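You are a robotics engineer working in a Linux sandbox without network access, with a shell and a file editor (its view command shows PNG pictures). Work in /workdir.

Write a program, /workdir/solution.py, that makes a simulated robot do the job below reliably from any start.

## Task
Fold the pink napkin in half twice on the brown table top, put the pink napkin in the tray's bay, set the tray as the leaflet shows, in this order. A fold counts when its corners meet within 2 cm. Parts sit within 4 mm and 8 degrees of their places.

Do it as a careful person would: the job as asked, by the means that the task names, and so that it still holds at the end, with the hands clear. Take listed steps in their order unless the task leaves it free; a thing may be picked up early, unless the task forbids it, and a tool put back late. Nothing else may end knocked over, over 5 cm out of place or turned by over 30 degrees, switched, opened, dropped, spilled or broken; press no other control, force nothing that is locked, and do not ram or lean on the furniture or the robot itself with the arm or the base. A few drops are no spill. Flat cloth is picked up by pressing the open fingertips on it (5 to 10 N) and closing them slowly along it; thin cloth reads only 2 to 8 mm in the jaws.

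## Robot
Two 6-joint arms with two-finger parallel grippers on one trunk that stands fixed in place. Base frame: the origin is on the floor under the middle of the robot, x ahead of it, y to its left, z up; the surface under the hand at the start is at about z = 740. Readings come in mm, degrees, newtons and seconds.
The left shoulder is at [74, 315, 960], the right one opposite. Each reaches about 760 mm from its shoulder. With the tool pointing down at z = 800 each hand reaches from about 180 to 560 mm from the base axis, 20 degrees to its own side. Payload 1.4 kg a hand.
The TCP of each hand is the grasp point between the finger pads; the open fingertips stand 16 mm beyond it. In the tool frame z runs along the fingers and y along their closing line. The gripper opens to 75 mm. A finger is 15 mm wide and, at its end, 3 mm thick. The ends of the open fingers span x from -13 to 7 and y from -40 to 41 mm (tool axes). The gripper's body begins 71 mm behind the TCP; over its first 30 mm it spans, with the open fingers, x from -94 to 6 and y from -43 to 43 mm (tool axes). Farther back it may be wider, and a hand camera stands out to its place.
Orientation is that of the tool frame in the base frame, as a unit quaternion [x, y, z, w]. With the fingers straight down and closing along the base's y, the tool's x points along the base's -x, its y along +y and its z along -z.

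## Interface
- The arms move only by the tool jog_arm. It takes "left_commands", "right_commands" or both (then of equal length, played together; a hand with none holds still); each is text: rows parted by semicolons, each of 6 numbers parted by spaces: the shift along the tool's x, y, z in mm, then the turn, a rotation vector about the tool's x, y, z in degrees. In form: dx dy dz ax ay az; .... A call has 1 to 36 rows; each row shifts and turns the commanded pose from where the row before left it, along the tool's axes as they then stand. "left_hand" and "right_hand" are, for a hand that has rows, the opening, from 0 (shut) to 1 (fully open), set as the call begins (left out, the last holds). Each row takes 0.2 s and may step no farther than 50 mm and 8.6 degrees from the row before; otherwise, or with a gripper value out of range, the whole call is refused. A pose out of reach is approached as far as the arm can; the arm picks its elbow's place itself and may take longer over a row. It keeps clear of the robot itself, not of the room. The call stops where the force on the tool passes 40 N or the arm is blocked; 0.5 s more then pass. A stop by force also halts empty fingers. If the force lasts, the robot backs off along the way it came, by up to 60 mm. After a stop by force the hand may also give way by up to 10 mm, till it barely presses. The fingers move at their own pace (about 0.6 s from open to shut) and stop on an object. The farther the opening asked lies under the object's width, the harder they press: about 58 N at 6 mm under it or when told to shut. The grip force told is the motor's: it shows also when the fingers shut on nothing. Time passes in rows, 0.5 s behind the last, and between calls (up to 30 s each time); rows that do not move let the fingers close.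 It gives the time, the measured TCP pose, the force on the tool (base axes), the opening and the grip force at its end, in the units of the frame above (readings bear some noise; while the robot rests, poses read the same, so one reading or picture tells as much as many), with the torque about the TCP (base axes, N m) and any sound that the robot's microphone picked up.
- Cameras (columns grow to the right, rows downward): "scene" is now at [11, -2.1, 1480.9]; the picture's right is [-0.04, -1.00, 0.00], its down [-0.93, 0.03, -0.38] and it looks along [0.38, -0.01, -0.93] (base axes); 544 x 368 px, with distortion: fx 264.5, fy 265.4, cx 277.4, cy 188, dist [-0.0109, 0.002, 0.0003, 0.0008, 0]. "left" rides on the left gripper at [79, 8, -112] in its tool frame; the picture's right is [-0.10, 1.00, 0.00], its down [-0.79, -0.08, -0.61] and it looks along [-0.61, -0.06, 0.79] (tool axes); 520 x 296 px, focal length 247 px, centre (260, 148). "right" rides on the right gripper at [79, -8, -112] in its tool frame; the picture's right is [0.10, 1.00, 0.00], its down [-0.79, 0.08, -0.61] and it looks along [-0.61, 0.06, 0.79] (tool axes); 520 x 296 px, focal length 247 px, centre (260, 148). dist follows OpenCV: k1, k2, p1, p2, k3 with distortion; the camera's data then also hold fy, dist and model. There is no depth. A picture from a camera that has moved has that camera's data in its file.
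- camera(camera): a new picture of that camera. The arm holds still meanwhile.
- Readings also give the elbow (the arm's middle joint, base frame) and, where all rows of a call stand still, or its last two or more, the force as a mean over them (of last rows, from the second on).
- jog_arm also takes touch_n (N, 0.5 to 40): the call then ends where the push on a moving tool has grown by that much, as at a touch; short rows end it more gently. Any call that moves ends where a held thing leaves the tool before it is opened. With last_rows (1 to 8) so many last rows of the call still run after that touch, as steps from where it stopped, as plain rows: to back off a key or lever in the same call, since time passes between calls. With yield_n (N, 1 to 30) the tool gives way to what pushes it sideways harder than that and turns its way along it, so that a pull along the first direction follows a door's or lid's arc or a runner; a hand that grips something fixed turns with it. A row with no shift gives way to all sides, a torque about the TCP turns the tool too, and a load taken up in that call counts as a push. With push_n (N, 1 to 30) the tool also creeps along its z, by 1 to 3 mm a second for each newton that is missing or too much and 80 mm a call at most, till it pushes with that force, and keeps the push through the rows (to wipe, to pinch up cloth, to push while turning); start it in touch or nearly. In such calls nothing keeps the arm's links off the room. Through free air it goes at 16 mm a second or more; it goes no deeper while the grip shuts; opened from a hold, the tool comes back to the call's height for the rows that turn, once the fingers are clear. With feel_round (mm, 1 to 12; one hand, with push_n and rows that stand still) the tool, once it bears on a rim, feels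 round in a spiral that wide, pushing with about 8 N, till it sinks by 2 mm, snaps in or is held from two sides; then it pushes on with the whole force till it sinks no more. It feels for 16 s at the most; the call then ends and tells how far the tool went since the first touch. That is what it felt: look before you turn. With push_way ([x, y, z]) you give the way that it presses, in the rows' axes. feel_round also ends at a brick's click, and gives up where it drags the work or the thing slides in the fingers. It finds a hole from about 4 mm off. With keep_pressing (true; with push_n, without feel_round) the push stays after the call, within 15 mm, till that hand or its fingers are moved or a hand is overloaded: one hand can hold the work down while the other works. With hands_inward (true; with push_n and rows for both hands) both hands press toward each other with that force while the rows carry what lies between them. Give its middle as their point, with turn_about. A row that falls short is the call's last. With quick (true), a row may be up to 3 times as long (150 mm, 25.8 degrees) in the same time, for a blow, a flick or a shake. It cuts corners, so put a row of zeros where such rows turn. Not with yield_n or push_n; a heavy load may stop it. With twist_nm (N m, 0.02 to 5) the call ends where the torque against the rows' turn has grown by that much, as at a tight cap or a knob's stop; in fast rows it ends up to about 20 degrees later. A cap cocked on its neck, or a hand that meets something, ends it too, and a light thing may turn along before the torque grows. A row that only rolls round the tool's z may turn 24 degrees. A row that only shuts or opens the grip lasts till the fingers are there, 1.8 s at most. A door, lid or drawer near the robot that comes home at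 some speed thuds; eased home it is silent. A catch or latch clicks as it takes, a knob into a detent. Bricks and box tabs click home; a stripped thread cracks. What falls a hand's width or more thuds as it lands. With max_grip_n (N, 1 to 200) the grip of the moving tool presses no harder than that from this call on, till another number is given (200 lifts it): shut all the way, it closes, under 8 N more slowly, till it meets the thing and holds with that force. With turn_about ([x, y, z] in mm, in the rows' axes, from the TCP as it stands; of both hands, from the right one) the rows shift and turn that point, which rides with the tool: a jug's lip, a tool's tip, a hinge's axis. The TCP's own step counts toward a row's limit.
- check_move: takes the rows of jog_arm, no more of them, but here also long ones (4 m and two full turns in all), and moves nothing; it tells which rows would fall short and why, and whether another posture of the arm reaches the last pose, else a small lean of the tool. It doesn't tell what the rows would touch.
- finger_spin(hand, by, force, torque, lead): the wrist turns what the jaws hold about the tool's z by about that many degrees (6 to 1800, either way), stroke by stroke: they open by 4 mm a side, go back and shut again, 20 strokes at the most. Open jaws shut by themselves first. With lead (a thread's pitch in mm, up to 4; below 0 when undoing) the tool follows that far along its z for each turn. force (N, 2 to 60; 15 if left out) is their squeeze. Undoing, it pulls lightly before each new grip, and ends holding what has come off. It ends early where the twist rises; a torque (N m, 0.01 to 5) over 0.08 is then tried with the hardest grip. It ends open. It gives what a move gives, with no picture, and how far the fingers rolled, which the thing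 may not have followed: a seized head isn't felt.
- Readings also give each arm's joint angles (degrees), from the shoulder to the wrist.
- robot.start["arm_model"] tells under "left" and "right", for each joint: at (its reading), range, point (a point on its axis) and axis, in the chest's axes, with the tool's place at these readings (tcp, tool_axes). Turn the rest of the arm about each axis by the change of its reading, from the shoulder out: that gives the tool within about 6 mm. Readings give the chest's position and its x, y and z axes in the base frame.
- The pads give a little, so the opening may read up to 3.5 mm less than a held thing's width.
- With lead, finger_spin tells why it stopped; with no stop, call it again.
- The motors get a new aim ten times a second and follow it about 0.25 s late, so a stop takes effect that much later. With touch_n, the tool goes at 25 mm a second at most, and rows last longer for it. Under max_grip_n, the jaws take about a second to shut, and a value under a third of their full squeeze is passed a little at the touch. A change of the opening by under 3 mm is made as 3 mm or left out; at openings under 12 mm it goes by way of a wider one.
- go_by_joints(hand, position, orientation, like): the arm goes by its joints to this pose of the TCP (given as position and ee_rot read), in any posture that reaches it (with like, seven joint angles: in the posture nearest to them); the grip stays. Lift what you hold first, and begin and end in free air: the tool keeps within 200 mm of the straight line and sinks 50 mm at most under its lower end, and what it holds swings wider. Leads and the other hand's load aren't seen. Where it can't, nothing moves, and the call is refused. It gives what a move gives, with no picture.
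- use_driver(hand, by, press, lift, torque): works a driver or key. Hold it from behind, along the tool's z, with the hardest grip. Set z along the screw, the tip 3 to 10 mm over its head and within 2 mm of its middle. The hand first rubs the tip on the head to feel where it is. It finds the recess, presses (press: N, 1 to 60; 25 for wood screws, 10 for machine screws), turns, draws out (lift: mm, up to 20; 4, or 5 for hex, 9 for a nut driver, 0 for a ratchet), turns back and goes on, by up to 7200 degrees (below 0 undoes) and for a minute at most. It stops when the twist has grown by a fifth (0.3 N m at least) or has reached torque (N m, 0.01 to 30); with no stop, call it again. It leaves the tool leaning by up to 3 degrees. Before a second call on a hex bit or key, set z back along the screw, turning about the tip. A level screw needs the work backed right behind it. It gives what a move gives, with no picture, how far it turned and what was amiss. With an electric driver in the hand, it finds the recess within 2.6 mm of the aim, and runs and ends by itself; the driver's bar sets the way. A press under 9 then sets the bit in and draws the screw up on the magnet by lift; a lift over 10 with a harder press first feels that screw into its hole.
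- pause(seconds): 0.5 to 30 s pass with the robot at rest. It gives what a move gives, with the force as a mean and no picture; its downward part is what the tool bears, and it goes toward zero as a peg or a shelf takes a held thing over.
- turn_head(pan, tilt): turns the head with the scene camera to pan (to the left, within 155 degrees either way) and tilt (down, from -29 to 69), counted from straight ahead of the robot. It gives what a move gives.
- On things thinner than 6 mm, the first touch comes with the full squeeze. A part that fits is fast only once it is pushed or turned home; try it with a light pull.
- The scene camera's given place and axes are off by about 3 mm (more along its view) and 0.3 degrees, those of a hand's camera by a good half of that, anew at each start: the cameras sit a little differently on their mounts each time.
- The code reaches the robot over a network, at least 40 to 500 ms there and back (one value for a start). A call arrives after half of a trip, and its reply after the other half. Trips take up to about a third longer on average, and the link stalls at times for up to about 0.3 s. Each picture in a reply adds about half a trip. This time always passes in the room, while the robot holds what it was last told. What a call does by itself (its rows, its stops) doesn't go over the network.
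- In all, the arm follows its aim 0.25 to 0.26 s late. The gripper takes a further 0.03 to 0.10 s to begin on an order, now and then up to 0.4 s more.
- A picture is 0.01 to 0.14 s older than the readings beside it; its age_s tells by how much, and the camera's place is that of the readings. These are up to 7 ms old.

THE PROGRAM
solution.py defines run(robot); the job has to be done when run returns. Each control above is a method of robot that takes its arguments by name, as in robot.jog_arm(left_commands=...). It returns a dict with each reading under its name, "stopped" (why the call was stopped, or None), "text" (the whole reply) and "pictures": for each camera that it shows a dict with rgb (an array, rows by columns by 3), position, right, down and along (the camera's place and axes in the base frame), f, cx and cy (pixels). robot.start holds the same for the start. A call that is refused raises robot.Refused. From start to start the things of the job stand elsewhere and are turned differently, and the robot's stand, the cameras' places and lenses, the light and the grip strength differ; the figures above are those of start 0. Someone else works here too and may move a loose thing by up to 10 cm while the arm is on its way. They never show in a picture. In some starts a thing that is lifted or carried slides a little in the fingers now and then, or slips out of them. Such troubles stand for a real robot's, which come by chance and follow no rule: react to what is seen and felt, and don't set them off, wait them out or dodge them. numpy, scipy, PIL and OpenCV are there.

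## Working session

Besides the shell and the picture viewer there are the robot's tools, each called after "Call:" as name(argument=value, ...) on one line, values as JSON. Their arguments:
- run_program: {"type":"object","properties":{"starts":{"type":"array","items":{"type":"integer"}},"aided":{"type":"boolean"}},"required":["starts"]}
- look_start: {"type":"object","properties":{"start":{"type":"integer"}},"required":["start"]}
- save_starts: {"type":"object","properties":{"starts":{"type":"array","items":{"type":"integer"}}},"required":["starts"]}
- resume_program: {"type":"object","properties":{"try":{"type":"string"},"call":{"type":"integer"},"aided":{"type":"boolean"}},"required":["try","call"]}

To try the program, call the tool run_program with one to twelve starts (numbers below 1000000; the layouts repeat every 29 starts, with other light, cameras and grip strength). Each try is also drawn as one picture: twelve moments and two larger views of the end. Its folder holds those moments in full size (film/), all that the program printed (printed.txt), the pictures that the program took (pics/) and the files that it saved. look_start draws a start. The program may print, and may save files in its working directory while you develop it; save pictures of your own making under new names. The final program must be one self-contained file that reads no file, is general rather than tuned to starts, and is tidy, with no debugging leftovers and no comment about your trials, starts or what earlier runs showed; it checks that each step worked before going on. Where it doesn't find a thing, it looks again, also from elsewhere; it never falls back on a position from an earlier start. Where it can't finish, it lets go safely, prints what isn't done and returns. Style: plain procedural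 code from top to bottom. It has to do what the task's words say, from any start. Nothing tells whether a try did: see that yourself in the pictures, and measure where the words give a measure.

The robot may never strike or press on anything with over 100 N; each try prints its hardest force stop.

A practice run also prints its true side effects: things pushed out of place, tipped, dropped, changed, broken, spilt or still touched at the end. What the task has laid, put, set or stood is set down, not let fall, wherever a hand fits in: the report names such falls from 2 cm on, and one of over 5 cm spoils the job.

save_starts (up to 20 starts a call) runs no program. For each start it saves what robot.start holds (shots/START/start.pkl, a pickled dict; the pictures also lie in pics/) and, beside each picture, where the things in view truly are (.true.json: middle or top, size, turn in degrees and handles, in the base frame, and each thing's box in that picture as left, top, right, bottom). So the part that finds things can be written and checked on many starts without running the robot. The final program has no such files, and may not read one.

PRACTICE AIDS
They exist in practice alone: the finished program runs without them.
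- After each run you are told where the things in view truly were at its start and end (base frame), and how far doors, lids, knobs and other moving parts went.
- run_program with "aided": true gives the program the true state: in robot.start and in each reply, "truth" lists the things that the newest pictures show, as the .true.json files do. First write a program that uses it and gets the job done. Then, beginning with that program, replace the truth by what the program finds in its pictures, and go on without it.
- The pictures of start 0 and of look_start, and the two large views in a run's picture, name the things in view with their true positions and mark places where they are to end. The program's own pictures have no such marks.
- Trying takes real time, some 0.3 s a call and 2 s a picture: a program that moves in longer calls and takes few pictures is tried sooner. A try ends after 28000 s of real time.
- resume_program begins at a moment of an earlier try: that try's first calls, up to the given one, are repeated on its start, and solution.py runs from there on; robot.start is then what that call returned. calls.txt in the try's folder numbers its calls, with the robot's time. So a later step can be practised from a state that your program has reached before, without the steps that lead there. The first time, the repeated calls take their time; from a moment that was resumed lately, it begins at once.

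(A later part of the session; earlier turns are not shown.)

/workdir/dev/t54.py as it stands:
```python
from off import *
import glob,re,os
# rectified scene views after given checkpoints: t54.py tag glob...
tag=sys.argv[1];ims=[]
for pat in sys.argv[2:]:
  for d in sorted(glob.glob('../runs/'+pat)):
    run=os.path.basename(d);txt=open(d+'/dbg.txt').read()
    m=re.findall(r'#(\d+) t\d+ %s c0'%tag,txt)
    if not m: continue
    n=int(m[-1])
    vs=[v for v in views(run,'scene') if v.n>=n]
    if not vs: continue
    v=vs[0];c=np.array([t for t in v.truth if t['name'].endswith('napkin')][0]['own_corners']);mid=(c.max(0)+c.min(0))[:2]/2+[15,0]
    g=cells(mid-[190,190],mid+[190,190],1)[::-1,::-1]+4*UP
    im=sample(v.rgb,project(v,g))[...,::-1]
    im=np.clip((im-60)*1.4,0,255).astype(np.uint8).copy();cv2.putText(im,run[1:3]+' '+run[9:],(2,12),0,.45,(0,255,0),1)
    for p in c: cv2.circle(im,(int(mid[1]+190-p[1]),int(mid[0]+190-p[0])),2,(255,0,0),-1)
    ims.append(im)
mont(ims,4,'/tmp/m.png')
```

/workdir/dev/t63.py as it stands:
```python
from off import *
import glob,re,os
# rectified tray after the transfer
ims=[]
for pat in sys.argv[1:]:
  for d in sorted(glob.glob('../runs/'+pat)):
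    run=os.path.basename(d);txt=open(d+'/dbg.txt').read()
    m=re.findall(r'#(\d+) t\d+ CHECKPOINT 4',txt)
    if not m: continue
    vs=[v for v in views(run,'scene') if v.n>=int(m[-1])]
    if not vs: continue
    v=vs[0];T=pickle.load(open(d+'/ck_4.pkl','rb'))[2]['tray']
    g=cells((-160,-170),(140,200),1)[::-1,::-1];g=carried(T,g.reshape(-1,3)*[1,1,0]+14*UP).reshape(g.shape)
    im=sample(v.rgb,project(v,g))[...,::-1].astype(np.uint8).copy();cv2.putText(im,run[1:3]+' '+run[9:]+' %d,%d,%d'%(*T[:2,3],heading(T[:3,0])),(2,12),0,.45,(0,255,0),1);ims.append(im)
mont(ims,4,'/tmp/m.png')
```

Call:
run_program(starts=[263,265,273,280,282,285,292,294,302,309,311,314], aided=true)

```text
start 263: the program ran to its end; ended at 414 s after 181 calls; force stops 0; side effects: none; picture: runs/075_start263/film.png
truly, at the start (base frame, mm): pink napkin middle [458.0, -47.0, 740.0], its own corners [[290.0, 119.0, 741.0], [295.0, -205.0, 741.0], [618.0, -205.0, 742.0], [613.0, 117.0, 741.0]], 100% lying open; brown table top top [640.0, -50.0, 740.0], turned -90.0 degrees; tray's bay top [415.0, -375.0, 748.0], turned -90.0 degrees; toasting flute middle [422.0, 195.0, 799.0], turned 22.0 degrees; copper bottle sleeve middle [312.0, 185.0, 762.0], turned -170.0 degrees; slim vase middle [331.0, 293.0, 782.0], turned 145.0 degrees; toasting flute middle [482.0, 460.0, 799.0], turned -135.0 degrees; small sparkling wine bottle middle [583.0, 229.0, 832.0], turned 134.0 degrees; silk rose middle [473.0, 407.0, 749.0], turned -99.0 degrees; rose block middle [460.0, 335.0, 761.0], turned -90.0 degrees; oak toast tray middle [450.0, -375.0, 754.0], turned -90.0 degrees
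truly, at the end (base frame, mm): pink napkin middle [421.0, -381.0, 752.0], its own corners [[494.0, -300.0, 749.0], [496.0, -302.0, 749.0], [496.0, -305.0, 751.0], [494.0, -305.0, 749.0]], 26% lying open; brown table top top [640.0, -50.0, 740.0], turned -90.0 degrees; tray's bay top [415.0, -375.0, 748.0], turned -90.0 degrees; toasting flute middle [422.0, 195.0, 799.0], turned 22.0 degrees; copper bottle sleeve middle [312.0, 185.0, 762.0], turned -170.0 degrees; slim vase middle [331.0, 293.0, 782.0], turned 145.0 degrees; toasting flute middle [482.0, 460.0, 799.0], turned -135.0 degrees; small sparkling wine bottle middle [583.0, 229.0, 832.0], turned 134.0 degrees; silk rose middle [473.0, 407.0, 749.0], turned -99.0 degrees; rose block middle [460.0, 335.0, 761.0], turned -90.0 degrees; oak toast tray middle [450.0, -375.0, 754.0], turned -90.0 degrees

start 265: the program ran to its end; ended at 430 s after 179 calls; force stops 0; side effects: none; picture: runs/075_start265/film.png
truly, at the start (base frame, mm): pink napkin middle [555.0, -9.0, 740.0], its own corners [[397.0, 166.0, 741.0], [383.0, -157.0, 741.0], [704.0, -176.0, 743.0], [719.0, 146.0, 741.0]], 100% lying open; brown table top top [690.0, 0.0, 740.0], turned -90.0 degrees; tray's bay top [465.0, -325.0, 748.0], turned -90.0 degrees; toasting flute middle [582.0, 306.0, 799.0], turned -46.0 degrees; copper bottle sleeve middle [384.0, 266.0, 762.0], turned -86.0 degrees; slim vase middle [430.0, 343.0, 782.0], turned -8.0 degrees; toasting flute middle [553.0, 214.0, 799.0], turned 30.0 degrees; small sparkling wine bottle middle [503.0, 307.0, 832.0], turned -79.0 degrees; silk rose middle [736.0, 367.0, 749.0], turned -60.0 degrees; rose block middle [510.0, 385.0, 761.0],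 turned -90.0 degrees; oak toast tray middle [500.0, -325.0, 754.0], turned -90.0 degrees
truly, at the end (base frame, mm): pink napkin middle [472.0, -331.0, 751.0], its own corners [[535.0, -243.0, 750.0], [539.0, -247.0, 750.0], [544.0, -249.0, 750.0], [535.0, -245.0, 749.0]], 27% lying open; brown table top top [690.0, 0.0, 740.0], turned -90.0 degrees; tray's bay top [465.0, -325.0, 748.0], turned -90.0 degrees; toasting flute middle [582.0, 306.0, 799.0], turned -46.0 degrees; copper bottle sleeve middle [384.0, 266.0, 762.0], turned -86.0 degrees; slim vase middle [430.0, 343.0, 782.0], turned -8.0 degrees; toasting flute middle [553.0, 214.0, 799.0], turned 30.0 degrees; small sparkling wine bottle middle [503.0, 307.0, 832.0], turned -79.0 degrees; silk rose middle [736.0, 367.0, 749.0], turned -60.0 degrees; rose block middle [510.0, 385.0, 761.0], turned -90.0 degrees; oak toast tray middle [500.0, -325.0, 754.0], turned -90.0 degrees

start 273: the program ran to its end; ended at 415 s after 183 calls; force stops 0; side effects: none; picture: runs/075_start273/film.png
truly, at the start (base frame, mm): pink napkin middle [531.0, -64.0, 740.0], its own corners [[364.0, 103.0, 741.0], [367.0, -220.0, 741.0], [689.0, -223.0, 743.0], [687.0, 99.0, 741.0]], 100% lying open; brown table top top [690.0, -50.0, 740.0], turned -90.0 degrees; tray's bay top [465.0, -375.0, 748.0], turned -90.0 degrees; toasting flute middle [369.0, 345.0, 799.0], turned 78.0 degrees; copper bottle sleeve middle [755.0, 194.0, 762.0], turned 29.0 degrees; slim vase middle [529.0, 406.0, 782.0], turned 112.0 degrees; toasting flute middle [392.0, 172.0, 799.0], turned 145.0 degrees; small sparkling wine bottle middle [502.0, 239.0, 832.0], turned -180.0 degrees; silk rose middle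 [614.0, 271.0, 749.0], turned 32.0 degrees; rose block middle [510.0, 335.0, 761.0], turned -90.0 degrees; oak toast tray middle [500.0, -375.0, 754.0], turned -90.0 degrees
truly, at the end (base frame, mm): pink napkin middle [480.0, -378.0, 753.0], its own corners [[563.0, -318.0, 751.0], [563.0, -288.0, 749.0], [563.0, -324.0, 749.0], [563.0, -328.0, 748.0]], 29% lying open; brown table top top [690.0, -50.0, 740.0], turned -90.0 degrees; tray's bay top [465.0, -375.0, 748.0], turned -90.0 degrees; toasting flute middle [369.0, 345.0, 799.0], turned 78.0 degrees; copper bottle sleeve middle [755.0, 194.0, 762.0], turned 29.0 degrees; slim vase middle [529.0, 406.0, 782.0], turned 112.0 degrees; toasting flute middle [392.0, 172.0, 799.0], turned 145.0 degrees; small sparkling wine bottle middle [502.0, 239.0, 832.0], turned -180.0 degrees; silk rose middle [614.0, 271.0, 749.0], turned 32.0 degrees; rose block middle [510.0, 335.0, 761.0], turned -90.0 degrees; oak toast tray middle [500.0, -375.0, 754.0], turned -90.0 degrees

start 280: the program ran to its end; ended at 459 s after 190 calls; force stops 0; side effects: none; picture: runs/075_start280/film.png
truly, at the start (base frame, mm): pink napkin middle [399.0, -110.0, 740.0], its own corners [[238.0, 63.0, 741.0], [229.0, -260.0, 741.0], [551.0, -275.0, 742.0], [561.0, 47.0, 741.0]], 100% lying open; brown table top top [590.0, -100.0, 740.0], turned -90.0 degrees; tray's bay top [365.0, -425.0, 748.0], turned -90.0 degrees; toasting flute middle [309.0, 113.0, 799.0], turned 35.0 degrees; copper bottle sleeve middle [695.0, 143.0, 762.0], turned -71.0 degrees; slim vase middle [494.0, 233.0, 782.0], turned 52.0 degrees; toasting flute middle [458.0, 368.0, 799.0], turned -93.0 degrees; small sparkling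 wine bottle middle [363.0, 192.0, 832.0], turned 88.0 degrees; silk rose middle [379.0, 351.0, 750.0], turned 76.0 degrees; rose block middle [388.0, 309.0, 761.0], turned -87.0 degrees; oak toast tray middle [400.0, -425.0, 754.0], turned -90.0 degrees
truly, at the end (base frame, mm): pink napkin middle [362.0, -440.0, 751.0], its own corners [[450.0, -368.0, 753.0], [431.0, -363.0, 751.0], [436.0, -369.0, 751.0], [446.0, -370.0, 749.0]], 27% lying open; brown table top top [590.0, -100.0, 740.0], turned -90.0 degrees; tray's bay top [365.0, -425.0, 748.0], turned -90.0 degrees; toasting flute middle [309.0, 113.0, 799.0], turned 34.0 degrees; copper bottle sleeve middle [695.0, 143.0, 762.0], turned -71.0 degrees; slim vase middle [494.0, 233.0, 782.0], turned 52.0 degrees; toasting flute middle [458.0, 368.0, 799.0], turned -93.0 degrees; small sparkling wine bottle middle [363.0, 192.0, 832.0], turned 88.0 degrees; silk rose middle [379.0, 351.0, 750.0], turned 76.0 degrees; oak toast tray middle [400.0, -425.0, 754.0], turned -90.0 degrees; rose block middle [388.0, 309.0, 761.0], turned -87.0 degrees

start 282: the program ran to its end; ended at 453 s after 187 calls; force stops 0; side effects: none; picture: runs/075_start282/film.png
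truly, at the start (base frame, mm): pink napkin middle [533.0, -9.0, 740.0], its own corners [[370.0, 162.0, 741.0], [365.0, -162.0, 741.0], [687.0, -172.0, 743.0], [693.0, 150.0, 741.0]], 100% lying open; brown table top top [690.0, 0.0, 740.0], turned -90.0 degrees; tray's bay top [465.0, -325.0, 748.0], turned -90.0 degrees; toasting flute middle [594.0, 264.0, 799.0], turned -78.0 degrees; copper bottle sleeve middle [510.0, 268.0, 762.0], turned -69.0 degrees; slim vase middle [505.0, 510.0, 782.0], turned -66.0 degrees; toasting flute middle [742.0, 350.0, 799.0], turned -63.0 degrees; small sparkling wine bottle middle [432.0, 391.0, 832.0], turned 82.0 degrees; silk rose middle [397.0, 270.0, 749.0], turned -180.0 degrees; rose block middle [510.0, 385.0, 761.0], turned -90.0 degrees; oak toast tray middle [500.0, -325.0, 754.0], turned -90.0 degrees
truly, at the end (base frame, mm): pink napkin middle [473.0, -326.0, 752.0], its own corners [[563.0, -271.0, 750.0], [556.0, -260.0, 751.0], [559.0, -260.0, 751.0], [563.0, -281.0, 749.0]], 28% lying open; brown table top top [690.0, 0.0, 740.0], turned -90.0 degrees; tray's bay top [465.0, -325.0, 748.0], turned -90.0 degrees; toasting flute middle [594.0, 264.0, 799.0], turned -78.0 degrees; copper bottle sleeve middle [510.0, 268.0, 762.0], turned -69.0 degrees; slim vase middle [505.0, 510.0, 782.0], turned -66.0 degrees; toasting flute middle [742.0, 350.0, 799.0], turned -63.0 degrees; small sparkling wine bottle middle [432.0, 391.0, 832.0], turned 82.0 degrees; silk rose middle [397.0, 270.0, 749.0], turned -180.0 degrees; rose block middle [510.0, 385.0, 761.0], turned -90.0 degrees; oak toast tray middle [500.0, -325.0, 754.0], turned -90.0 degrees

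start 285: the program ran to its end; ended at 573 s after 231 calls; force stops 0; side effects: none; picture: runs/075_start285/film.png
truly, at the start (base frame, mm): pink napkin middle [532.0, -49.0, 740.0], its own corners [[367.0, 120.0, 741.0], [366.0, -203.0, 741.0], [688.0, -210.0, 744.0], [690.0, 112.0, 741.0]], 100% lying open; brown table top top [640.0, -50.0, 740.0], turned -90.0 degrees; tray's bay top [415.0, -375.0, 748.0], turned -90.0 degrees; toasting flute middle [425.0, 430.0, 799.0], turned 76.0 degrees; copper bottle sleeve middle [329.0, 192.0, 762.0], turned -61.0 degrees; slim vase middle [639.0, 226.0, 782.0], turned -89.0 degrees; toasting flute middle [423.0, 184.0, 799.0], turned 94.0 degrees; small sparkling wine bottle middle [618.0, 318.0, 832.0], turned -68.0 degrees; silk rose middle [305.0, 357.0, 749.0], turned 65.0 degrees; rose block middle [460.0, 335.0, 761.0], turned -90.0 degrees; oak toast tray middle [450.0, -375.0, 754.0], turned -90.0 degrees
truly, at the end (base frame, mm): pink napkin middle [460.0, 12.0, 744.0], its own corners [[511.0, 104.0, 743.0], [514.0, 105.0, 745.0], [515.0, 103.0, 747.0], [515.0, 101.0, 741.0]], 26% lying open; brown table top top [640.0, -50.0, 740.0], turned -90.0 degrees; tray's bay top [415.0, -375.0, 748.0], turned -90.0 degrees; toasting flute middle [425.0, 430.0, 799.0], turned 76.0 degrees; copper bottle sleeve middle [329.0, 192.0, 762.0], turned -61.0 degrees; slim vase middle [639.0, 226.0, 782.0], turned -89.0 degrees; toasting flute middle [423.0, 184.0, 799.0], turned 94.0 degrees; small sparkling wine bottle middle [618.0, 318.0, 832.0], turned -68.0 degrees; silk rose middle [305.0, 357.0, 749.0], turned 65.0 degrees; oak toast tray middle [450.0, -375.0, 754.0], turned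 -90.0 degrees; rose block middle [460.0, 335.0, 761.0], turned -90.0 degrees
A mishap: the fingers have missed the napkin.
A mishap: the fingers have missed the napkin.

start 292: the program ran to its end; ended at 499 s after 202 calls; force stops 0; side effects: none; picture: runs/075_start292/film.png
truly, at the start (base frame, mm): pink napkin middle [458.0, -47.0, 740.0], its own corners [[290.0, 119.0, 741.0], [295.0, -205.0, 741.0], [618.0, -205.0, 742.0], [613.0, 117.0, 741.0]], 100% lying open; brown table top top [640.0, -50.0, 740.0], turned -90.0 degrees; tray's bay top [415.0, -375.0, 748.0], turned -90.0 degrees; toasting flute middle [422.0, 195.0, 799.0], turned 22.0 degrees; copper bottle sleeve middle [312.0, 185.0, 762.0], turned -170.0 degrees; slim vase middle [331.0, 293.0, 782.0], turned 145.0 degrees; toasting flute middle [482.0, 460.0, 799.0], turned -135.0 degrees; small sparkling wine bottle middle [583.0, 229.0, 832.0], turned 134.0 degrees; silk rose middle [473.0, 407.0, 749.0], turned -99.0 degrees; rose block middle [460.0, 335.0, 761.0], turned -90.0 degrees; oak toast tray middle [450.0, -375.0, 754.0], turned -90.0 degrees
truly, at the end (base frame, mm): pink napkin middle [420.0, -382.0, 754.0], its own corners [[485.0, -299.0, 750.0], [470.0, -308.0, 765.0], [496.0, -313.0, 764.0], [489.0, -308.0, 749.0]], 26% lying open; brown table top top [640.0, -50.0, 740.0], turned -90.0 degrees; tray's bay top [415.0, -375.0, 748.0], turned -90.0 degrees; toasting flute middle [422.0, 195.0, 799.0], turned 22.0 degrees; copper bottle sleeve middle [312.0, 185.0, 762.0], turned -170.0 degrees; slim vase middle [331.0, 293.0, 782.0], turned 145.0 degrees; toasting flute middle [482.0, 460.0, 799.0], turned -135.0 degrees; small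 sparkling wine bottle middle [583.0, 229.0, 832.0], turned 134.0 degrees; silk rose middle [473.0, 407.0, 749.0], turned -99.0 degrees; rose block middle [460.0, 335.0, 761.0], turned -90.0 degrees; oak toast tray middle [450.0, -375.0, 754.0], turned -90.0 degrees
A mishap: stopped in row 4 (left hand): the held thing left the tool; the commanded pose is now the measured one.

start 294: the program ran to its end; ended at 429 s after 184 calls; force stops 0; side effects: none; picture: runs/075_start294/film.png
truly, at the start (base frame, mm): pink napkin middle [555.0, -9.0, 740.0], its own corners [[397.0, 166.0, 741.0], [383.0, -157.0, 741.0], [704.0, -176.0, 743.0], [719.0, 146.0, 741.0]], 100% lying open; brown table top top [690.0, 0.0, 740.0], turned -90.0 degrees; tray's bay top [465.0, -325.0, 748.0], turned -90.0 degrees; toasting flute middle [582.0, 306.0, 799.0], turned -46.0 degrees; copper bottle sleeve middle [384.0, 266.0, 762.0], turned -86.0 degrees; slim vase middle [430.0, 343.0, 782.0], turned -8.0 degrees; toasting flute middle [553.0, 214.0, 799.0], turned 30.0 degrees; small sparkling wine bottle middle [503.0, 307.0, 832.0], turned -79.0 degrees; silk rose middle [736.0, 367.0, 749.0], turned -60.0 degrees; rose block middle [510.0, 385.0, 761.0], turned -90.0 degrees; oak toast tray middle [500.0, -325.0, 754.0], turned -90.0 degrees
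truly, at the end (base frame, mm): pink napkin middle [462.0, -338.0, 754.0], its own corners [[546.0, -277.0, 750.0], [535.0, -248.0, 749.0], [543.0, -268.0, 751.0], [542.0, -286.0, 749.0]], 26% lying open; brown table top top [690.0, 0.0, 740.0], turned -90.0 degrees; tray's bay top [465.0, -325.0, 748.0], turned -90.0 degrees; toasting flute middle [582.0, 306.0, 799.0], turned -46.0 degrees; copper bottle sleeve middle [384.0, 266.0, 762.0], turned -86.0 degrees; slim vase middle [430.0, 343.0, 782.0], turned -8.0 degrees; toasting flute middle [553.0, 214.0, 799.0], turned 30.0 degrees; small sparkling wine bottle middle [503.0, 307.0, 832.0], turned -79.0 degrees; silk rose middle [736.0, 367.0, 749.0], turned -60.0 degrees; rose block middle [510.0, 385.0, 761.0], turned -90.0 degrees; oak toast tray middle [500.0, -325.0, 754.0], turned -90.0 degrees

start 302: the program ran to its end; ended at 561 s after 252 calls; force stops 0; side effects: toast napkin is still touched; picture: runs/075_start302/film.png
truly, at the start (base frame, mm): pink napkin middle [531.0, -64.0, 740.0], its own corners [[364.0, 103.0, 741.0], [367.0, -220.0, 741.0], [689.0, -223.0, 743.0], [687.0, 99.0, 741.0]], 100% lying open; brown table top top [690.0, -50.0, 740.0], turned -90.0 degrees; tray's bay top [465.0, -375.0, 748.0], turned -90.0 degrees; toasting flute middle [369.0, 345.0, 799.0], turned 78.0 degrees; copper bottle sleeve middle [755.0, 194.0, 762.0], turned 29.0 degrees; slim vase middle [529.0, 406.0, 782.0], turned 112.0 degrees; toasting flute middle [392.0, 172.0, 799.0], turned 145.0 degrees; small sparkling wine bottle middle [502.0, 239.0, 832.0], turned -180.0 degrees; silk rose middle [614.0, 271.0, 749.0], turned 32.0 degrees; rose block middle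 [510.0, 335.0, 761.0], turned -90.0 degrees; oak toast tray middle [500.0, -375.0, 754.0], turned -90.0 degrees
truly, at the end (base frame, mm): pink napkin middle [467.0, 17.0, 744.0], its own corners [[523.0, 101.0, 741.0], [522.0, 103.0, 742.0], [527.0, 109.0, 742.0], [527.0, 96.0, 741.0]], 27% lying open; brown table top top [690.0, -50.0, 740.0], turned -90.0 degrees; tray's bay top [465.0, -375.0, 748.0], turned -90.0 degrees; toasting flute middle [369.0, 345.0, 799.0], turned 78.0 degrees; copper bottle sleeve middle [755.0, 194.0, 762.0], turned 29.0 degrees; slim vase middle [529.0, 406.0, 782.0], turned 112.0 degrees; toasting flute middle [392.0, 172.0, 799.0], turned 145.0 degrees; small sparkling wine bottle middle [502.0, 239.0, 832.0], turned -180.0 degrees; silk rose middle [614.0, 271.0, 749.0], turned 32.0 degrees; oak toast tray middle [500.0, -375.0, 754.0], turned -90.0 degrees; rose block middle [510.0, 335.0, 761.0], turned -90.0 degrees
A mishap: the fingers have missed the napkin.
A mishap: the fingers have missed the napkin.
A mishap: the fingers have missed the napkin.

start 309: the program ran to its end; ended at 522 s after 196 calls; force stops 0; side effects: none; picture: runs/075_start309/film.png
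truly, at the start (base frame, mm): pink napkin middle [399.0, -110.0, 740.0], its own corners [[238.0, 63.0, 741.0], [229.0, -260.0, 741.0], [551.0, -275.0, 742.0], [561.0, 47.0, 741.0]], 100% lying open; brown table top top [590.0, -100.0, 740.0], turned -90.0 degrees; tray's bay top [365.0, -425.0, 748.0], turned -90.0 degrees; toasting flute middle [309.0, 113.0, 799.0], turned 35.0 degrees; copper bottle sleeve middle [695.0, 143.0, 762.0], turned -71.0 degrees; slim vase middle [494.0, 233.0, 782.0], turned 52.0 degrees; toasting flute middle [458.0, 368.0, 799.0], turned -93.0 degrees; small sparkling wine bottle middle [363.0, 192.0, 832.0], turned 88.0 degrees; silk rose middle [379.0, 351.0, 750.0], turned 76.0 degrees; rose block middle [388.0, 309.0, 761.0], turned -87.0 degrees; oak toast tray middle [400.0, -425.0, 754.0], turned -90.0 degrees
truly, at the end (base frame, mm): pink napkin middle [381.0, -430.0, 755.0], its own corners [[445.0, -325.0, 750.0], [438.0, -455.0, 751.0], [457.0, -356.0, 749.0], [445.0, -326.0, 749.0]], 28% lying open; brown table top top [590.0, -100.0, 740.0], turned -90.0 degrees; tray's bay top [365.0, -425.0, 748.0], turned -90.0 degrees; toasting flute middle [309.0, 113.0, 799.0], turned 35.0 degrees; copper bottle sleeve middle [695.0, 143.0, 762.0], turned -71.0 degrees; slim vase middle [494.0, 233.0, 782.0], turned 52.0 degrees; toasting flute middle [458.0, 368.0, 799.0], turned -93.0 degrees; small sparkling wine bottle middle [363.0, 192.0, 832.0], turned 88.0 degrees; silk rose middle [379.0, 351.0, 750.0], turned 76.0 degrees; oak toast tray middle [400.0, -425.0, 754.0], turned -90.0 degrees; rose block middle [388.0, 309.0, 761.0], turned -87.0 degrees

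start 311: the program ran to its end; ended at 432 s after 185 calls; force stops 0; side effects: none; picture: runs/075_start311/film.png
truly, at the start (base frame, mm): pink napkin middle [533.0, -9.0, 740.0], its own corners [[370.0, 162.0, 741.0], [365.0, -162.0, 741.0], [687.0, -172.0, 743.0], [693.0, 150.0, 741.0]], 100% lying open; brown table top top [690.0, 0.0, 740.0], turned -90.0 degrees; tray's bay top [465.0, -325.0, 748.0], turned -90.0 degrees; toasting flute middle [594.0, 264.0, 799.0], turned -78.0 degrees; copper bottle sleeve middle [510.0, 268.0, 762.0], turned -69.0 degrees; slim vase middle [505.0, 510.0, 782.0], turned -66.0 degrees; toasting flute middle [742.0, 350.0, 799.0], turned -63.0 degrees; small sparkling wine bottle middle [432.0, 391.0, 832.0], turned 82.0 degrees; silk rose middle [397.0, 270.0, 749.0], turned -180.0 degrees; rose block middle [510.0, 385.0, 761.0], turned -90.0 degrees; oak toast tray middle [500.0, -325.0, 754.0], turned -90.0 degrees
truly, at the end (base frame, mm): pink napkin middle [474.0, -337.0, 752.0], its own corners [[554.0, -265.0, 749.0], [552.0, -261.0, 749.0], [559.0, -266.0, 750.0], [555.0, -273.0, 749.0]], 26% lying open; brown table top top [690.0, 0.0, 740.0], turned -90.0 degrees; tray's bay top [465.0, -325.0, 748.0], turned -90.0 degrees; toasting flute middle [594.0, 264.0, 799.0], turned -78.0 degrees; copper bottle sleeve middle [510.0, 268.0, 762.0], turned -69.0 degrees; slim vase middle [505.0, 510.0, 782.0], turned -66.0 degrees; toasting flute middle [742.0, 350.0, 799.0], turned -63.0 degrees; small sparkling wine bottle middle [432.0, 391.0, 832.0], turned 82.0 degrees; silk rose middle [397.0, 270.0, 749.0], turned -180.0 degrees; rose block middle [510.0, 385.0, 761.0], turned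 -90.0 degrees; oak toast tray middle [500.0, -325.0, 754.0], turned -90.0 degrees

start 314: the program ran to its end; ended at 500 s after 209 calls; force stops 0; side effects: none; picture: runs/075_start314/film.png
truly, at the start (base frame, mm): pink napkin middle [532.0, -49.0, 740.0], its own corners [[367.0, 120.0, 741.0], [366.0, -203.0, 741.0], [688.0, -210.0, 744.0], [690.0, 112.0, 741.0]], 100% lying open; brown table top top [640.0, -50.0, 740.0], turned -90.0 degrees; tray's bay top [415.0, -375.0, 748.0], turned -90.0 degrees; toasting flute middle [425.0, 430.0, 799.0], turned 76.0 degrees; copper bottle sleeve middle [329.0, 192.0, 762.0], turned -61.0 degrees; slim vase middle [639.0, 226.0, 782.0], turned -89.0 degrees; toasting flute middle [423.0, 184.0, 799.0], turned 94.0 degrees; small sparkling wine bottle middle [618.0, 318.0, 832.0], turned -68.0 degrees; silk rose middle [305.0, 357.0, 749.0], turned 65.0 degrees; rose block middle [460.0, 335.0, 761.0], turned -90.0 degrees; oak toast tray middle [450.0, -375.0, 754.0], turned -90.0 degrees
truly, at the end (base frame, mm): pink napkin middle [422.0, -372.0, 752.0], its own corners [[488.0, -284.0, 750.0], [486.0, -283.0, 750.0], [495.0, -295.0, 751.0], [487.0, -290.0, 749.0]], 26% lying open; brown table top top [640.0, -50.0, 740.0], turned -90.0 degrees; tray's bay top [415.0, -375.0, 748.0], turned -90.0 degrees; toasting flute middle [425.0, 430.0, 799.0], turned 76.0 degrees; copper bottle sleeve middle [329.0, 192.0, 762.0], turned -61.0 degrees; slim vase middle [639.0, 226.0, 782.0], turned -89.0 degrees; toasting flute middle [423.0, 184.0, 799.0], turned 94.0 degrees; small sparkling wine bottle middle [618.0, 318.0, 832.0], turned -68.0 degrees; silk rose middle [305.0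, 357.0, 749.0], turned 65.0 degrees; rose block middle [460.0, 335.0, 761.0], turned -90.0 degrees; oak toast tray middle [450.0, -375.0, 754.0], turned -90.0 degrees
A mishap: the fingers have missed the napkin.
```

```bash
cd /workdir/dev; for d in ../runs/075*; do echo == $d; sed -n '/NAP3/,$p' $d/dbg.txt | grep -v "slide\|PEEP\|CHECK\|still\|quarter" | cut -d' ' -f1,3- | cut -c1-150; done; python3 t53.py '075*'
```

```text
== ../runs/075_start263
#140 NAP3 c0 [514  93 741] x [ 0 -1  0  0] y [ 0  0 -3 -6] z [0 1 3 0] MAX 6.2 top 26.0 [13.8, 24.0]
#155 crease c0 [515  95 741] x [0 0 2 0] y [ 0 -1 -5 -6] z [0 1 2 0] MAX 6.0 top 26.0 [3.2, 24.0]
#169 corner c0 [512  93 741] x [0 1 3 0] y [ 0 -1 -5 -7] z [0 1 2 0] MAX 7.0 top 41.0 [1.9, 3.0]
#171 alone c0 [512  93 741] x [0 1 3 0] y [ 0 -1 -5 -7] z [0 1 2 0] MAX 7.0 top 38.0 [15.9, 3.0]
#173 there c0 [ 494 -300  749] x [0 2 2 0] y [ 0 -2 -6 -6] z [0 0 2 0] MAX 6.6 top 60.0 [15.9, 2.4]
#180 NAP4 c0 [ 494 -300  749] x [0 2 2 0] y [ 0 -2 -5 -5] z [0 0 2 0] MAX 5.7 top 32.0 [15.9, 46.2]
== ../runs/075_start265
#140 NAP3 c0 [510  94 742] x [ 0  5 10  0] y [ 0  4  1 -4] z [ 0  1  1 -1] MAX 11.4 top 27.0 [13.7, 23.9]
#157 crease c0 [510  97 742] x [ 0  5 10  0] y [ 0  2 -1 -5] z [ 0  0  1 -1] MAX 11.0 top 21.0 [1.5, 23.9]
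#167 corner c0 [504 103 742] x [0 3 8 0] y [ 0  2 -1 -4] z [ 0  1  1 -1] MAX 8.8 top 34.0 [1.5, 3.4]
#169 alone c0 [504 103 742] x [0 3 8 0] y [ 0  2 -1 -4] z [ 0  1  1 -1] MAX 8.8 top 34.0 [15.6, 3.4]
#171 there c0 [ 535 -244  750] x [0 4 9 0] y [ 0 -3 -5 -2] z [ 0  0  0 -1] MAX 10.3 top 65.0 [15.6, 3.4]
#178 NAP4 c0 [ 535 -243  750] x [0 4 9 0] y [ 0 -4 -6 -2] z [ 0  0  0 -1] MAX 10.8 top 34.0 [15.6, 46.0]
== ../runs/075_start273
#145 NAP3 c0 [522  79 744] x [ 0 -5  4  0] y [  0 -13 -14  -6] z [ 0 31 26 -3] MAX 35.1 top 42.0 [13.7, 24.1]
#160 crease c0 [523  83 743] x [ 0 -9  8  0] y [ 0  2 -6 -7] z [ 0 24 18 -2] MAX 28.9 top 43.0 [3.3, 24.1]
#171 corner c0 [521  81 743] x [  0 -11  12   1] y [ 0 11 -3 -7] z [ 0 -2 -2 -2] MAX 26.9 top 46.0 [1.9, 2.6]
#173 alone c0 [521  81 743] x [  0 -11  12   1] y [ 0 11 -3 -7] z [ 0 -2 -2 -2] MAX 26.9 top 46.0 [15.9, 2.6]
#175 there c0 [ 563 -318  751] x [0 0 0 0] y [ 0 32 -5 -9] z [ 0 -2 -2 -2] MAX 41.0 top 85.0 [15.9, 2.2]
#182 NAP4 c0 [ 563 -318  751] x [0 0 0 0] y [  0  30  -6 -10] z [ 0 -2 -2 -3] MAX 40.0 top 35.0 [15.9, 45.9]
== ../runs/075_start280
#145 NAP3 c0 [522  34 745] x [  0 -20 -15  -3] y [ 0  8  1 -3] z [ 0 -3 -2 -4] MAX 21.7 top 27.0 [13.8, 24.0]
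#164 crease c0 [522  36 745] x [  0 -20 -16  -3] y [ 0  7  1 -3] z [ 0 -3 -2 -4] MAX 21.4 top 28.0 [3.5, 24.0]
#178 corner c0 [513  33 745] x [  0 -21 -16  -4] y [ 0  6  1 -4] z [ 0 -3 -2 -4] MAX 22.0 top 41.0 [2.2, 3.0]
#180 alone c0 [513  33 745] x [  0 -21 -16  -4] y [ 0  6  1 -3] z [ 0 -3 -2 -4] MAX 22.0 top 41.0 [16.2, 3.0]
#182 there c0 [ 450 -368  753] x [  0 -19 -14  -4] y [ 0  4 -1 -2] z [ 0 -2 -2 -4] MAX 19.5 top 77.0 [16.2, 2.7]
#189 NAP4 c0 [ 450 -368  753] x [  0 -19 -14  -4] y [ 0  5 -1 -2] z [ 0 -2 -2 -4] MAX 19.7 top 32.0 [16.2, 45.6]
== ../runs/075_start282
#144 NAP3 c0 [521  82 742] x [  0 -10  -5   2] y [ 0  7  7 -9] z [ 0  7 13 -1] MAX 22.4 top 33.0 [13.8, 24.1]
#163 crease c0 [522  84 742] x [  0 -10  -5   2] y [ 0  7  7 -9] z [ 0 -1 -1 -1] MAX 20.0 top 54.0 [2.0, 24.1]
#175 corner c0 [520  84 742] x [  0 -10  -6   2] y [ 0  7  9 -9] z [ 0 -1 -1 -1] MAX 20.0 top 46.0 [1.9, 7.8]
#177 alone c0 [520  83 742] x [  0 -10  -6   2] y [ 0  7  9 -9] z [ 0 -1 -1 -1] MAX 20.0 top 46.0 [15.9, 7.8]
#179 there c0 [ 563 -272  750] x [ 0 -7 -3  0] y [ 0  9  8 -9] z [ 0 -1  0 -1] MAX 19.3 top 79.0 [15.9, 7.8]
#186 NAP4 c0 [ 563 -271  750] x [ 0 -7 -4  0] y [  0  11  11 -10] z [ 0  1  1 -1] MAX 22.2 top 32.0 [15.9, 45.8]
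== ../runs/075_start285
#139 NAP3 c0 [514  90 743] x [0 3 3 3] y [ 0  0 -2 -4] z [ 0  2  5 -2] MAX 7.3 top 34.0 [13.8, 24.0]
#158 MISHAP the fingers have missed the napkin
#183 MISHAP the fingers have missed the napkin
#190 survey lost bo 0.51/0.51 sl 0.75/0.74 va 0.66/0.65 fl 0.76/0.76 fl 0.70/0.71 ro 0.51/0.51
#228 7 bl 70/0 7 | bo 56/39 !!9 | sl 60/36 5 | va 82/44 8 | fl 77/34 6 | fl 77/39 6 | ro_ 65/49 8
== ../runs/075_start292
#136 NAP3 c0 [519  94 741] x [ 0 -3 -2  3] y [  0 -19 -19  -8] z [ 0 29 32  0] MAX 37.3 top 41.0 [13.7, 24.2]
#155 crease c0 [520 101 741] x [ 0 -3 -2  3] y [  0 -19 -18  -8] z [ 0 29 31  0] MAX 35.9 top 41.0 [1.2, 24.2]
#156 STOPPED stopped in row 4 (left hand): the held thing left the tool; the commanded pose is now the measured one {}
#156 MISHAP stopped in row 4 (left hand): the held thing left the tool; the commanded pose is now the measured one
#180 crease c0 [519 104 741] x [ 0 -4  0  3] y [  0 -15 -14  -8] z [ 0 29 27  0] MAX 32.9 top 41.0 [2.0, 24.2]
#190 corner c0 [517 100 742] x [  0 -18   2   4] y [ 0 -5 -9 -8] z [ 0 22 19 -1] MAX 32.0 top 46.0 [1.6, 3.5]
#192 alone c0 [517 100 742] x [  0 -18   3   4] y [ 0 -5 -9 -8] z [ 0 22 19 -1] MAX 32.0 top 49.0 [15.6, 3.5]
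#194 there c0 [ 485 -300  750] x [  0 -15  12   4] y [  0  -8 -13  -8] z [ 0 15 13 -1] MAX 27.5 top 68.0 [15.6, 3.1]
#201 NAP4 c0 [ 485 -299  750] x [  0 -15  11   4] y [  0  -9 -14  -9] z [ 0 15 14 -1] MAX 26.5 top 38.0 [15.6, 46.0]
== ../runs/075_start294
#141 NAP3 c0 [520 100 742] x [ 0 -6 -4 -2] y [ 0  2  1 -8] z [ 0  0  1 -1] MAX 10.8 top 23.0 [14.0, 24.0]
#160 crease c0 [520  97 742] x [ 0 -6 -4 -3] y [ 0  2  1 -9] z [ 0  0  0 -1] MAX 11.4 top 25.0 [1.8, 24.0]
#172 corner c0 [516  84 742] x [ 0 -4 -3 -3] y [ 0  6  6 -8] z [ 0 -1 -1 -1] MAX 14.0 top 37.0 [1.8, 3.0]
#174 alone c0 [516  84 742] x [ 0 -4 -3 -3] y [ 0  6  6 -8] z [ 0 -1 -1 -1] MAX 14.0 top 37.0 [16.0, 3.0]
#176 there c0 [ 546 -277  750] x [  0 -11  -3  -4] y [ 0 29 10 -9] z [ 0 -1  1 -1] MAX 38.6 top 66.0 [16.0, 2.8]
#183 NAP4 c0 [ 546 -277  750] x [  0 -11  -3  -4] y [ 0 29  9 -9] z [ 0 -1  1 -1] MAX 38.6 top 43.0 [16.0, 46.0]
== ../runs/075_start302
#142 NAP3 c0 [522  81 742] x [ 0 -1  4  2] y [ 0  3  6 -4] z [ 0  0  1 -1] MAX 10.4 top 28.0 [13.8, 24.0]
#161 MISHAP the fingers have missed the napkin
#187 MISHAP the fingers have missed the napkin
#194 survey lost bo 0.49/0.49 sl 0.59/0.58 va 0.66/0.66 fl 0.65/0.66 fl 0.75/0.74 ro 0.31/0.30
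#232 7 bl 72/0 6 | bo 60/31 8 | sl 65/33 !!15 | va 75/36 6 | fl 89/37 5 | fl 78/37 5 | ro_ 63/38 !!11
#250 MISHAP the fingers have missed the napkin
== ../runs/075_start309
#151 NAP3 c0 [513  34 741] c3 [ 1 -4  0] c1 [ -21 -123    1] c2-c1 [ 28 110   0] top 45.0 [13.8, 23.7]
#170 crease c0 [514  49 741] c3 [ 1 -4  0] c1 [   0 -127    1] c2-c1 [ 11 112  -1] top 30.0 [1.8, 23.7]
#184 corner c0 [517  59 741] c3 [ 1 -4  0] c1 [  -3 -123    1] c2-c1 [  8 105   0] top 38.0 [1.8, 2.9]
#186 alone c0 [517  59 741] c3 [ 1 -4  0] c1 [  -3 -123    1] c2-c1 [  8 105   0] top 38.0 [15.6, 2.9]
#188 there c0 [ 445 -326  750] c3 [ 0 -1 -1] c1 [  -9 -128    9] c2-c1 [ 21  99 -10] top 63.0 [15.6, 2.9]
#195 NAP4 c0 [ 445 -325  750] c3 [ 0 -1 -1] c1 [  -7 -130    1] c2-c1 [19 99 -2] top 42.0 [15.6, 46.0]
== ../runs/075_start311
#143 NAP3 c0 [523  94 741] x [ 0 -4  3  2] y [ 0  8  4 -6] z [0 0 2 0] MAX 15.2 top 26.0 [13.9, 24.0]
#159 crease c0 [522 101 741] x [ 0 -5  2  2] y [ 0  6  2 -6] z [0 1 2 0] MAX 13.9 top 34.0 [2.4, 24.0]
#173 corner c0 [519  96 741] x [ 0 -5  3  2] y [ 0  6  2 -6] z [0 0 2 0] MAX 13.9 top 50.0 [2.2, 2.6]
#175 alone c0 [519  96 741] x [ 0 -5  3  2] y [ 0  6  2 -6] z [0 0 2 0] MAX 13.9 top 50.0 [16.3, 2.6]
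#177 there c0 [ 554 -266  749] x [ 0 -2  5  1] y [ 0  5 -1 -7] z [0 0 1 0] MAX 12.4 top 78.0 [16.3, 2.6]
#184 NAP4 c0 [ 554 -265  749] x [ 0 -2  5  1] y [ 0  4 -1 -8] z [0 0 1 0] MAX 12.4 top 35.0 [16.3, 45.6]
== ../runs/075_start314
#145 NAP3 c0 [509 100 742] x [ 0  3 10 -3] y [ 0 11  3 -7] z [ 0 -1  4 -1] MAX 19.0 top 27.0 [13.8, 24.1]
#163 MISHAP the fingers have missed the napkin
#186 crease c0 [508 110 742] x [ 0  3  9 -2] y [ 0 12  5 -7] z [ 0 -1  3 -1] MAX 19.6 top 24.0 [1.9, 24.1]
#197 corner c0 [507 115 742] x [ 0  0  5 -1] y [ 0  8  1 -7] z [ 0  0  2 -1] MAX 15.1 top 32.0 [1.2, 2.5]
#199 alone c0 [508 115 742] x [ 0  0  4 -2] y [ 0  8  1 -7] z [ 0  0  1 -1] MAX 15.2 top 33.0 [16.2, 2.5]
#201 there c0 [ 488 -284  750] x [ 0 -2  8 -1] y [  0   1 -11  -6] z [ 0  0  1 -1] MAX 15.7 top 60.0 [16.2, 2.5]
#208 NAP4 c0 [ 488 -284  750] x [ 0 -2  7 -1] y [  0   1 -11  -6] z [ 0  0  1 -1] MAX 15.0 top 32.0 [16.2, 45.4]
run     |endx pit lean| widths | hang c3 c2-c1 | NAP1 c3 c1x c2-c1 top | yaw depth | pinch c3x c2x | NAP2 c3 c2-c1 z0 top
75 263|550   0  0|2.2 2.4|  1  -2  19  -2|-217 -10   6 -216 -12 t17| 1.4 269|-177 -184|  1  -5  -2 -10 z1 t14 
75 265|592   0  0|2.3 2.3|  6   0   5  -7|-215  -3   0 -216  -7 t17| 0.1 270|-179 -188|  0  -3  -3 -10 z2 t13 
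75 273|593  -6  0|1.9 2.2| 30  -4  12 -10|-213   0   0 -221  -2 t16|-0.7 268|-177 -185|  1  -4  -2  -9 z4 t14 
75 280|549  -6  0|1.6 2.2| 28  -3  11  -8|-213   7 -12 -217   4 t16|-2.4 270|-179 -184| -3  -2  -4  -9 z5 t15 
75 282|593   0  0|1.8 8.2|  4  -3   2  -9|-209  12   6 -238   9 t16|-3.6 272|-175 -192|  4  -6  -2 -11 z3 t15 
75 285|550  -6  0|2.1 2.4| 31  -5  19  -9|-221  -8  -4 -211 -12 t16| 1.1 270|-183 -179|  3  -3   0 -11 z4 t15 
75 292|550   0  0|2.0 2.0|  4  -5  18  -2|-215  -6   3 -216  -9 t17| 1.3 267|-178 -183|  2  -4  -2 -10 z1 t15 
75 294|588   0  0|1.8 2.0| 16  -1  17  -7|-213   3  -6 -217  -2 t16|-1.4 268|-177 -184| -2  -5  -4  -8 z2 t13 
75 302|585  -6  0|1.6 2.2| 22  -2  16  -9|-216  -5   4 -218 -11 t17| 0.9 268|-179 -184|  2  -3  -2 -12 z3 t14 
75 309|549   0  0|2.3 2.1|  3 -12  18  -2|-212   6 -10 -216   3 t16|-2.3 270|-178 -183|  1  -3  -1 -12 z1 t15 
75 311|588   0  0|1.9 2.4| 18  -1  30  -8|-207   3   0 -219   0 t16|-1.8 268|-175 -185|  2  -5  -1 -10 z3 t15 
75 314|550  -6  0|1.6 1.8| 12  -1  20  -5|-220 -14   3 -209 -18 t17| 2.4 267|-184 -180| -2  -6  -4  -9 z1 t14 
```

```bash
cd /workdir/dev; python3 t63.py '075*'
```

```text
(no output)
```

```bash
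cd /workdir/dev; for d in ../runs/075*; do echo == $d; sed -n '/NAP2/,/NAP3/p' $d/dbg.txt | grep  "corner c0\|landed\|alone\|NAP3\|end \|tips\|MISH" | cut -d' ' -f3- | sed 's/ c \[.*\] holds/ holds/; s/  */ /g'| cut -c1-130; done
```

```text
== ../runs/075_start263
corner c0 [516 126 741] c3 [ 1 -5 0] c1 [ 6 -300 33] c2-c1 [-2 -6 4] top 38.0 [1.9, 2.2]
end [152.7 279.4 0. ] guess [147.8 281.2] holds [-131.9 24.4] [-28.5 29.5]
landed c0 [512 89 741] x [ 0 -5 -8 0] y [ 0 -37 -41 -6] z [ 0 36 44 0] MAX 60.7 top 45.0 [1.9, 1.9]
tips -24,-29,12 -122,-53,27 miss 3,-1,4 -4,-2,1
alone c0 [514 93 741] x [ 0 -2 -5 0] y [ 0 -38 -42 -5] z [ 0 38 45 0] MAX 61.8 top 46.0 [13.8, 1.9]
NAP3 c0 [514 93 741] x [ 0 -1 0 0] y [ 0 0 -3 -6] z [0 1 3 0] MAX 6.2 top 26.0 [13.8, 24.0]
== ../runs/075_start265
corner c0 [515 177 742] c3 [ 0 -4 -1] c1 [ 21 -305 23] c2-c1 [-3 -5 5] top 30.0 [1.5, 2.3]
end [146.9 240.7 0. ] guess [148.9 237.4] holds [-132.4 31.7] [-27.9 26.8]
landed c0 [508 93 742] x [0 9 9 0] y [ 0 -19 -32 -4] z [ 0 26 37 -1] MAX 49.7 top 44.0 [1.5, 2.3]
tips -22,-26,11 -121,-52,25 miss 5,-2,3 -2,-2,1
alone c0 [510 94 742] x [ 0 8 8 -1] y [ 0 -20 -31 -4] z [ 0 27 38 -1] MAX 49.7 top 40.0 [13.7, 2.3]
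NAP3 c0 [510 94 742] x [ 0 5 10 0] y [ 0 4 1 -4] z [ 0 1 1 -1] MAX 11.4 top 27.0 [13.7, 23.9]
== ../runs/075_start273
corner c0 [524 117 744] c3 [ 1 -4 -3] c1 [ -6 -300 29] c2-c1 [-2 -6 4] top 37.0 [1.9, 2.2]
end [157.4 280.1 0. ] guess [148.2 280.6] holds [-131.8 30.5] [-30.1 29.8]
landed c0 [519 78 745] x [ 0 -1 -4 1] y [ 0 -34 -37 -6] z [ 0 31 38 -4] MAX 53.2 top 45.0 [1.9, 2.2]
tips -21,-29,9 -116,-50,23 miss 6,-1,4 -2,-1,2
alone c0 [521 79 745] x [ 0 -2 -5 0] y [ 0 -34 -37 -6] z [ 0 32 39 -4] MAX 54.0 top 44.0 [13.7, 2.2]
NAP3 c0 [522 79 744] x [ 0 -5 4 0] y [ 0 -13 -14 -6] z [ 0 31 26 -3] MAX 35.1 top 42.0 [13.7, 24.1]
== ../runs/075_start280
corner c0 [521 76 745] c3 [-3 -3 -4] c1 [ -6 -302 28] c2-c1 [-6 -5 2] top 35.0 [1.9, 2.2]
end [162.7 281.6 0. ] guess [147.8 279.8] holds [-132.4 32.2] [-32.9 29.5]
landed c0 [521 33 745] x [ 0 -22 -29 -3] y [ 0 -32 -36 -3] z [ 0 31 36 -4] MAX 58.6 top 48.0 [1.9, 2.2]
tips -38,-24,8 -129,-51,23 miss 6,-5,4 -4,-2,1
alone c0 [522 34 745] x [ 0 -20 -27 -3] y [ 0 -31 -35 -3] z [ 0 32 37 -4] MAX 57.6 top 42.0 [13.8, 2.2]
NAP3 c0 [522 34 745] x [ 0 -20 -15 -3] y [ 0 8 1 -3] z [ 0 -3 -2 -4] MAX 21.7 top 27.0 [13.8, 24.0]
== ../runs/075_start282
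corner c0 [526 179 743] c3 [ 4 -7 -2] c1 [ -15 -305 26] c2-c1 [-4 -6 5] top 34.0 [1.8, 2.1]
end [146.1 225.9 0. ] guess [150. 223.6] holds [-134.1 34.2] [-28.2 28.5]
landed c0 [513 80 741] x [ 0 -6 -11 3] y [ 0 -28 -33 -9] z [ 0 32 41 0] MAX 53.8 top 42.0 [1.8, 2.1]
tips -22,-21,15 -124,-37,25 miss 4,1,2 -3,0,4
alone c0 [521 82 743] x [ 0 -8 -14 2] y [ 0 -27 -32 -9] z [ 0 32 41 -2] MAX 53.9 top 44.0 [13.8, 2.1]
NAP3 c0 [521 82 742] x [ 0 -10 -5 2] y [ 0 7 7 -9] z [ 0 7 13 -1] MAX 22.4 top 33.0 [13.8, 24.1]
== ../runs/075_start285
corner c0 [514 124 744] c3 [ 3 -3 -3] c1 [ 5 -300 28] c2-c1 [-4 -7 6] top 38.0 [1.8, 2.1]
end [155.5 282. 0. ] guess [153.3 281. ] holds [-135.1 27.4] [-29.4 30.3]
landed c0 [512 86 744] x [ 0 -2 -7 3] y [ 0 -37 -42 -4] z [ 0 30 40 -3] MAX 58.4 top 44.0 [1.8, 2.1]
tips -20,-42,9 -121,-59,23 miss 4,0,3 -3,-4,1
alone c0 [514 90 744] x [ 0 2 -3 3] y [ 0 -37 -42 -4] z [ 0 32 41 -3] MAX 58.8 top 45.0 [13.8, 2.1]
NAP3 c0 [514 90 743] x [0 3 3 3] y [ 0 0 -2 -4] z [ 0 2 5 -2] MAX 7.3 top 34.0 [13.8, 24.0]
== ../runs/075_start292
corner c0 [522 132 741] c3 [ 2 -4 0] c1 [ 8 -304 34] c2-c1 [-5 -5 3] top 38.0 [2.0, 2.0]
end [145.6 277.6 0. ] guess [150.2 277.5] holds [-134.2 31. ] [-29.7 29.4]
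landed c0 [514 90 742] x [ 0 -4 -10 3] y [ 0 -37 -41 -8] z [ 0 36 43 -1] MAX 60.2 top 45.0 [2.0, 2.0]
tips -33,-29,11 -129,-54,27 miss 7,-1,5 -3,0,1
alone c0 [519 94 742] x [ 0 -4 -10 3] y [ 0 -37 -42 -8] z [ 0 37 44 -1] MAX 61.6 top 46.0 [13.7, 2.0]
NAP3 c0 [519 94 741] x [ 0 -3 -2 3] y [ 0 -19 -19 -8] z [ 0 29 32 0] MAX 37.3 top 41.0 [13.7, 24.2]
== ../runs/075_start294
corner c0 [524 173 742] c3 [-1 -4 -1] c1 [ -12 -303 28] c2-c1 [-7 -5 3] top 34.0 [1.8, 2.2]
end [149.5 235.2 0. ] guess [147.7 237.6] holds [-133.3 32. ] [-29.6 27.4]
landed c0 [511 94 742] x [ 0 -7 -14 -2] y [ 0 -35 -39 -8] z [ 0 36 42 -1] MAX 59.0 top 51.0 [1.8, 2.0]
tips -29,-35,13 -120,-54,27 miss 9,2,5 -6,-1,3
alone c0 [519 100 742] x [ 0 -7 -14 -2] y [ 0 -38 -41 -8] z [ 0 38 43 -1] MAX 61.0 top 45.0 [14.0, 2.0]
NAP3 c0 [520 100 742] x [ 0 -6 -4 -2] y [ 0 2 1 -8] z [ 0 0 1 -1] MAX 10.8 top 23.0 [14.0, 24.0]
== ../runs/075_start302
corner c0 [520 119 743] c3 [ 3 -3 -2] c1 [ 8 -304 25] c2-c1 [-2 -6 5] top 34.0 [1.8, 2.0]
end [148. 281.9 0. ] guess [150.8 280.7] holds [-133.6 31. ] [-28.4 27.4]
landed c0 [517 75 744] x [ 0 0 -3 2] y [ 0 -27 -32 -4] z [ 0 28 38 -3] MAX 49.9 top 44.0 [1.8, 2.0]
tips -28,-25,11 -131,-46,22 miss 2,1,2 -3,-1,3
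alone c0 [521 81 743] x [ 0 1 -2 3] y [ 0 -30 -35 -4] z [ 0 30 40 -2] MAX 53.2 top 43.0 [13.8, 2.0]
NAP3 c0 [522 81 742] x [ 0 -1 4 2] y [ 0 3 6 -4] z [ 0 0 1 -1] MAX 10.4 top 28.0 [13.8, 24.0]
== ../runs/075_start309
corner c0 [522 65 741] c3 [ 1 -4 0] c1 [ 5 -291 25] c2-c1 [ 2 -11 3] top 43.0 [1.6, 1.6]
end [173.5 275.6 0. ] guess [153.9 282.1] holds [-135.3 23.2] [-25.5 25.9]
landed c0 [513 34 741] c3 [ 1 -4 0] c1 [ -22 -121 1] c2-c1 [37 89 38] top 54.0 [1.8, 1.6]
tips -5,-24,13 -118,-49,24 miss 1,-2,1 2,0,2
alone c0 [513 34 741] c3 [ 1 -4 0] c1 [ -22 -121 1] c2-c1 [37 89 38] top 54.0 [13.8, 1.6]
NAP3 c0 [513 34 741] c3 [ 1 -4 0] c1 [ -21 -123 1] c2-c1 [ 28 110 0] top 45.0 [13.8, 23.7]
== ../runs/075_start311
corner c0 [527 178 742] c3 [ 2 -5 0] c1 [ -3 -306 25] c2-c1 [-2 -4 3] top 34.0 [1.9, 2.2]
end [152.1 235.9 0. ] guess [151.5 230.4] holds [-132.5 35.4] [-28.2 27.1]
landed c0 [520 90 741] x [ 0 -1 -4 1] y [ 0 -28 -32 -6] z [ 0 32 39 0] MAX 50.6 top 42.0 [1.9, 2.2]
tips -26,-24,18 -125,-47,27 miss 6,0,4 -2,1,7
alone c0 [523 94 742] x [ 0 -1 -4 2] y [ 0 -29 -33 -6] z [ 0 32 39 -1] MAX 51.2 top 41.0 [13.9, 2.2]
NAP3 c0 [523 94 741] x [ 0 -4 3 2] y [ 0 8 4 -6] z [0 0 2 0] MAX 15.2 top 26.0 [13.9, 24.0]
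== ../runs/075_start314
corner c0 [512 144 741] c3 [-2 -6 0] c1 [ 29 -306 28] c2-c1 [-2 -3 2] top 31.0 [1.8, 2.1]
end [149.8 284.2 0. ] guess [147.8 279.7] holds [-129.7 33.4] [-28.6 25.8]
landed c0 [509 99 741] x [ 0 11 8 -2] y [ 0 -24 -27 -6] z [ 0 35 46 0] MAX 53.9 top 48.0 [1.8, 2.1]
tips -29,-27,14 -122,-57,25 miss 5,0,2 -3,-2,3
alone c0 [510 100 742] x [ 0 10 8 -3] y [ 0 -21 -26 -6] z [ 0 29 39 -1] MAX 47.5 top 41.0 [13.8, 2.1]
NAP3 c0 [509 100 742] x [ 0 3 10 -3] y [ 0 11 3 -7] z [ 0 -1 4 -1] MAX 19.0 top 27.0 [13.8, 24.1]
```

```bash
cd /workdir/dev; python3 t54.py NAP3 '075*'
```

```text
(no output)
```

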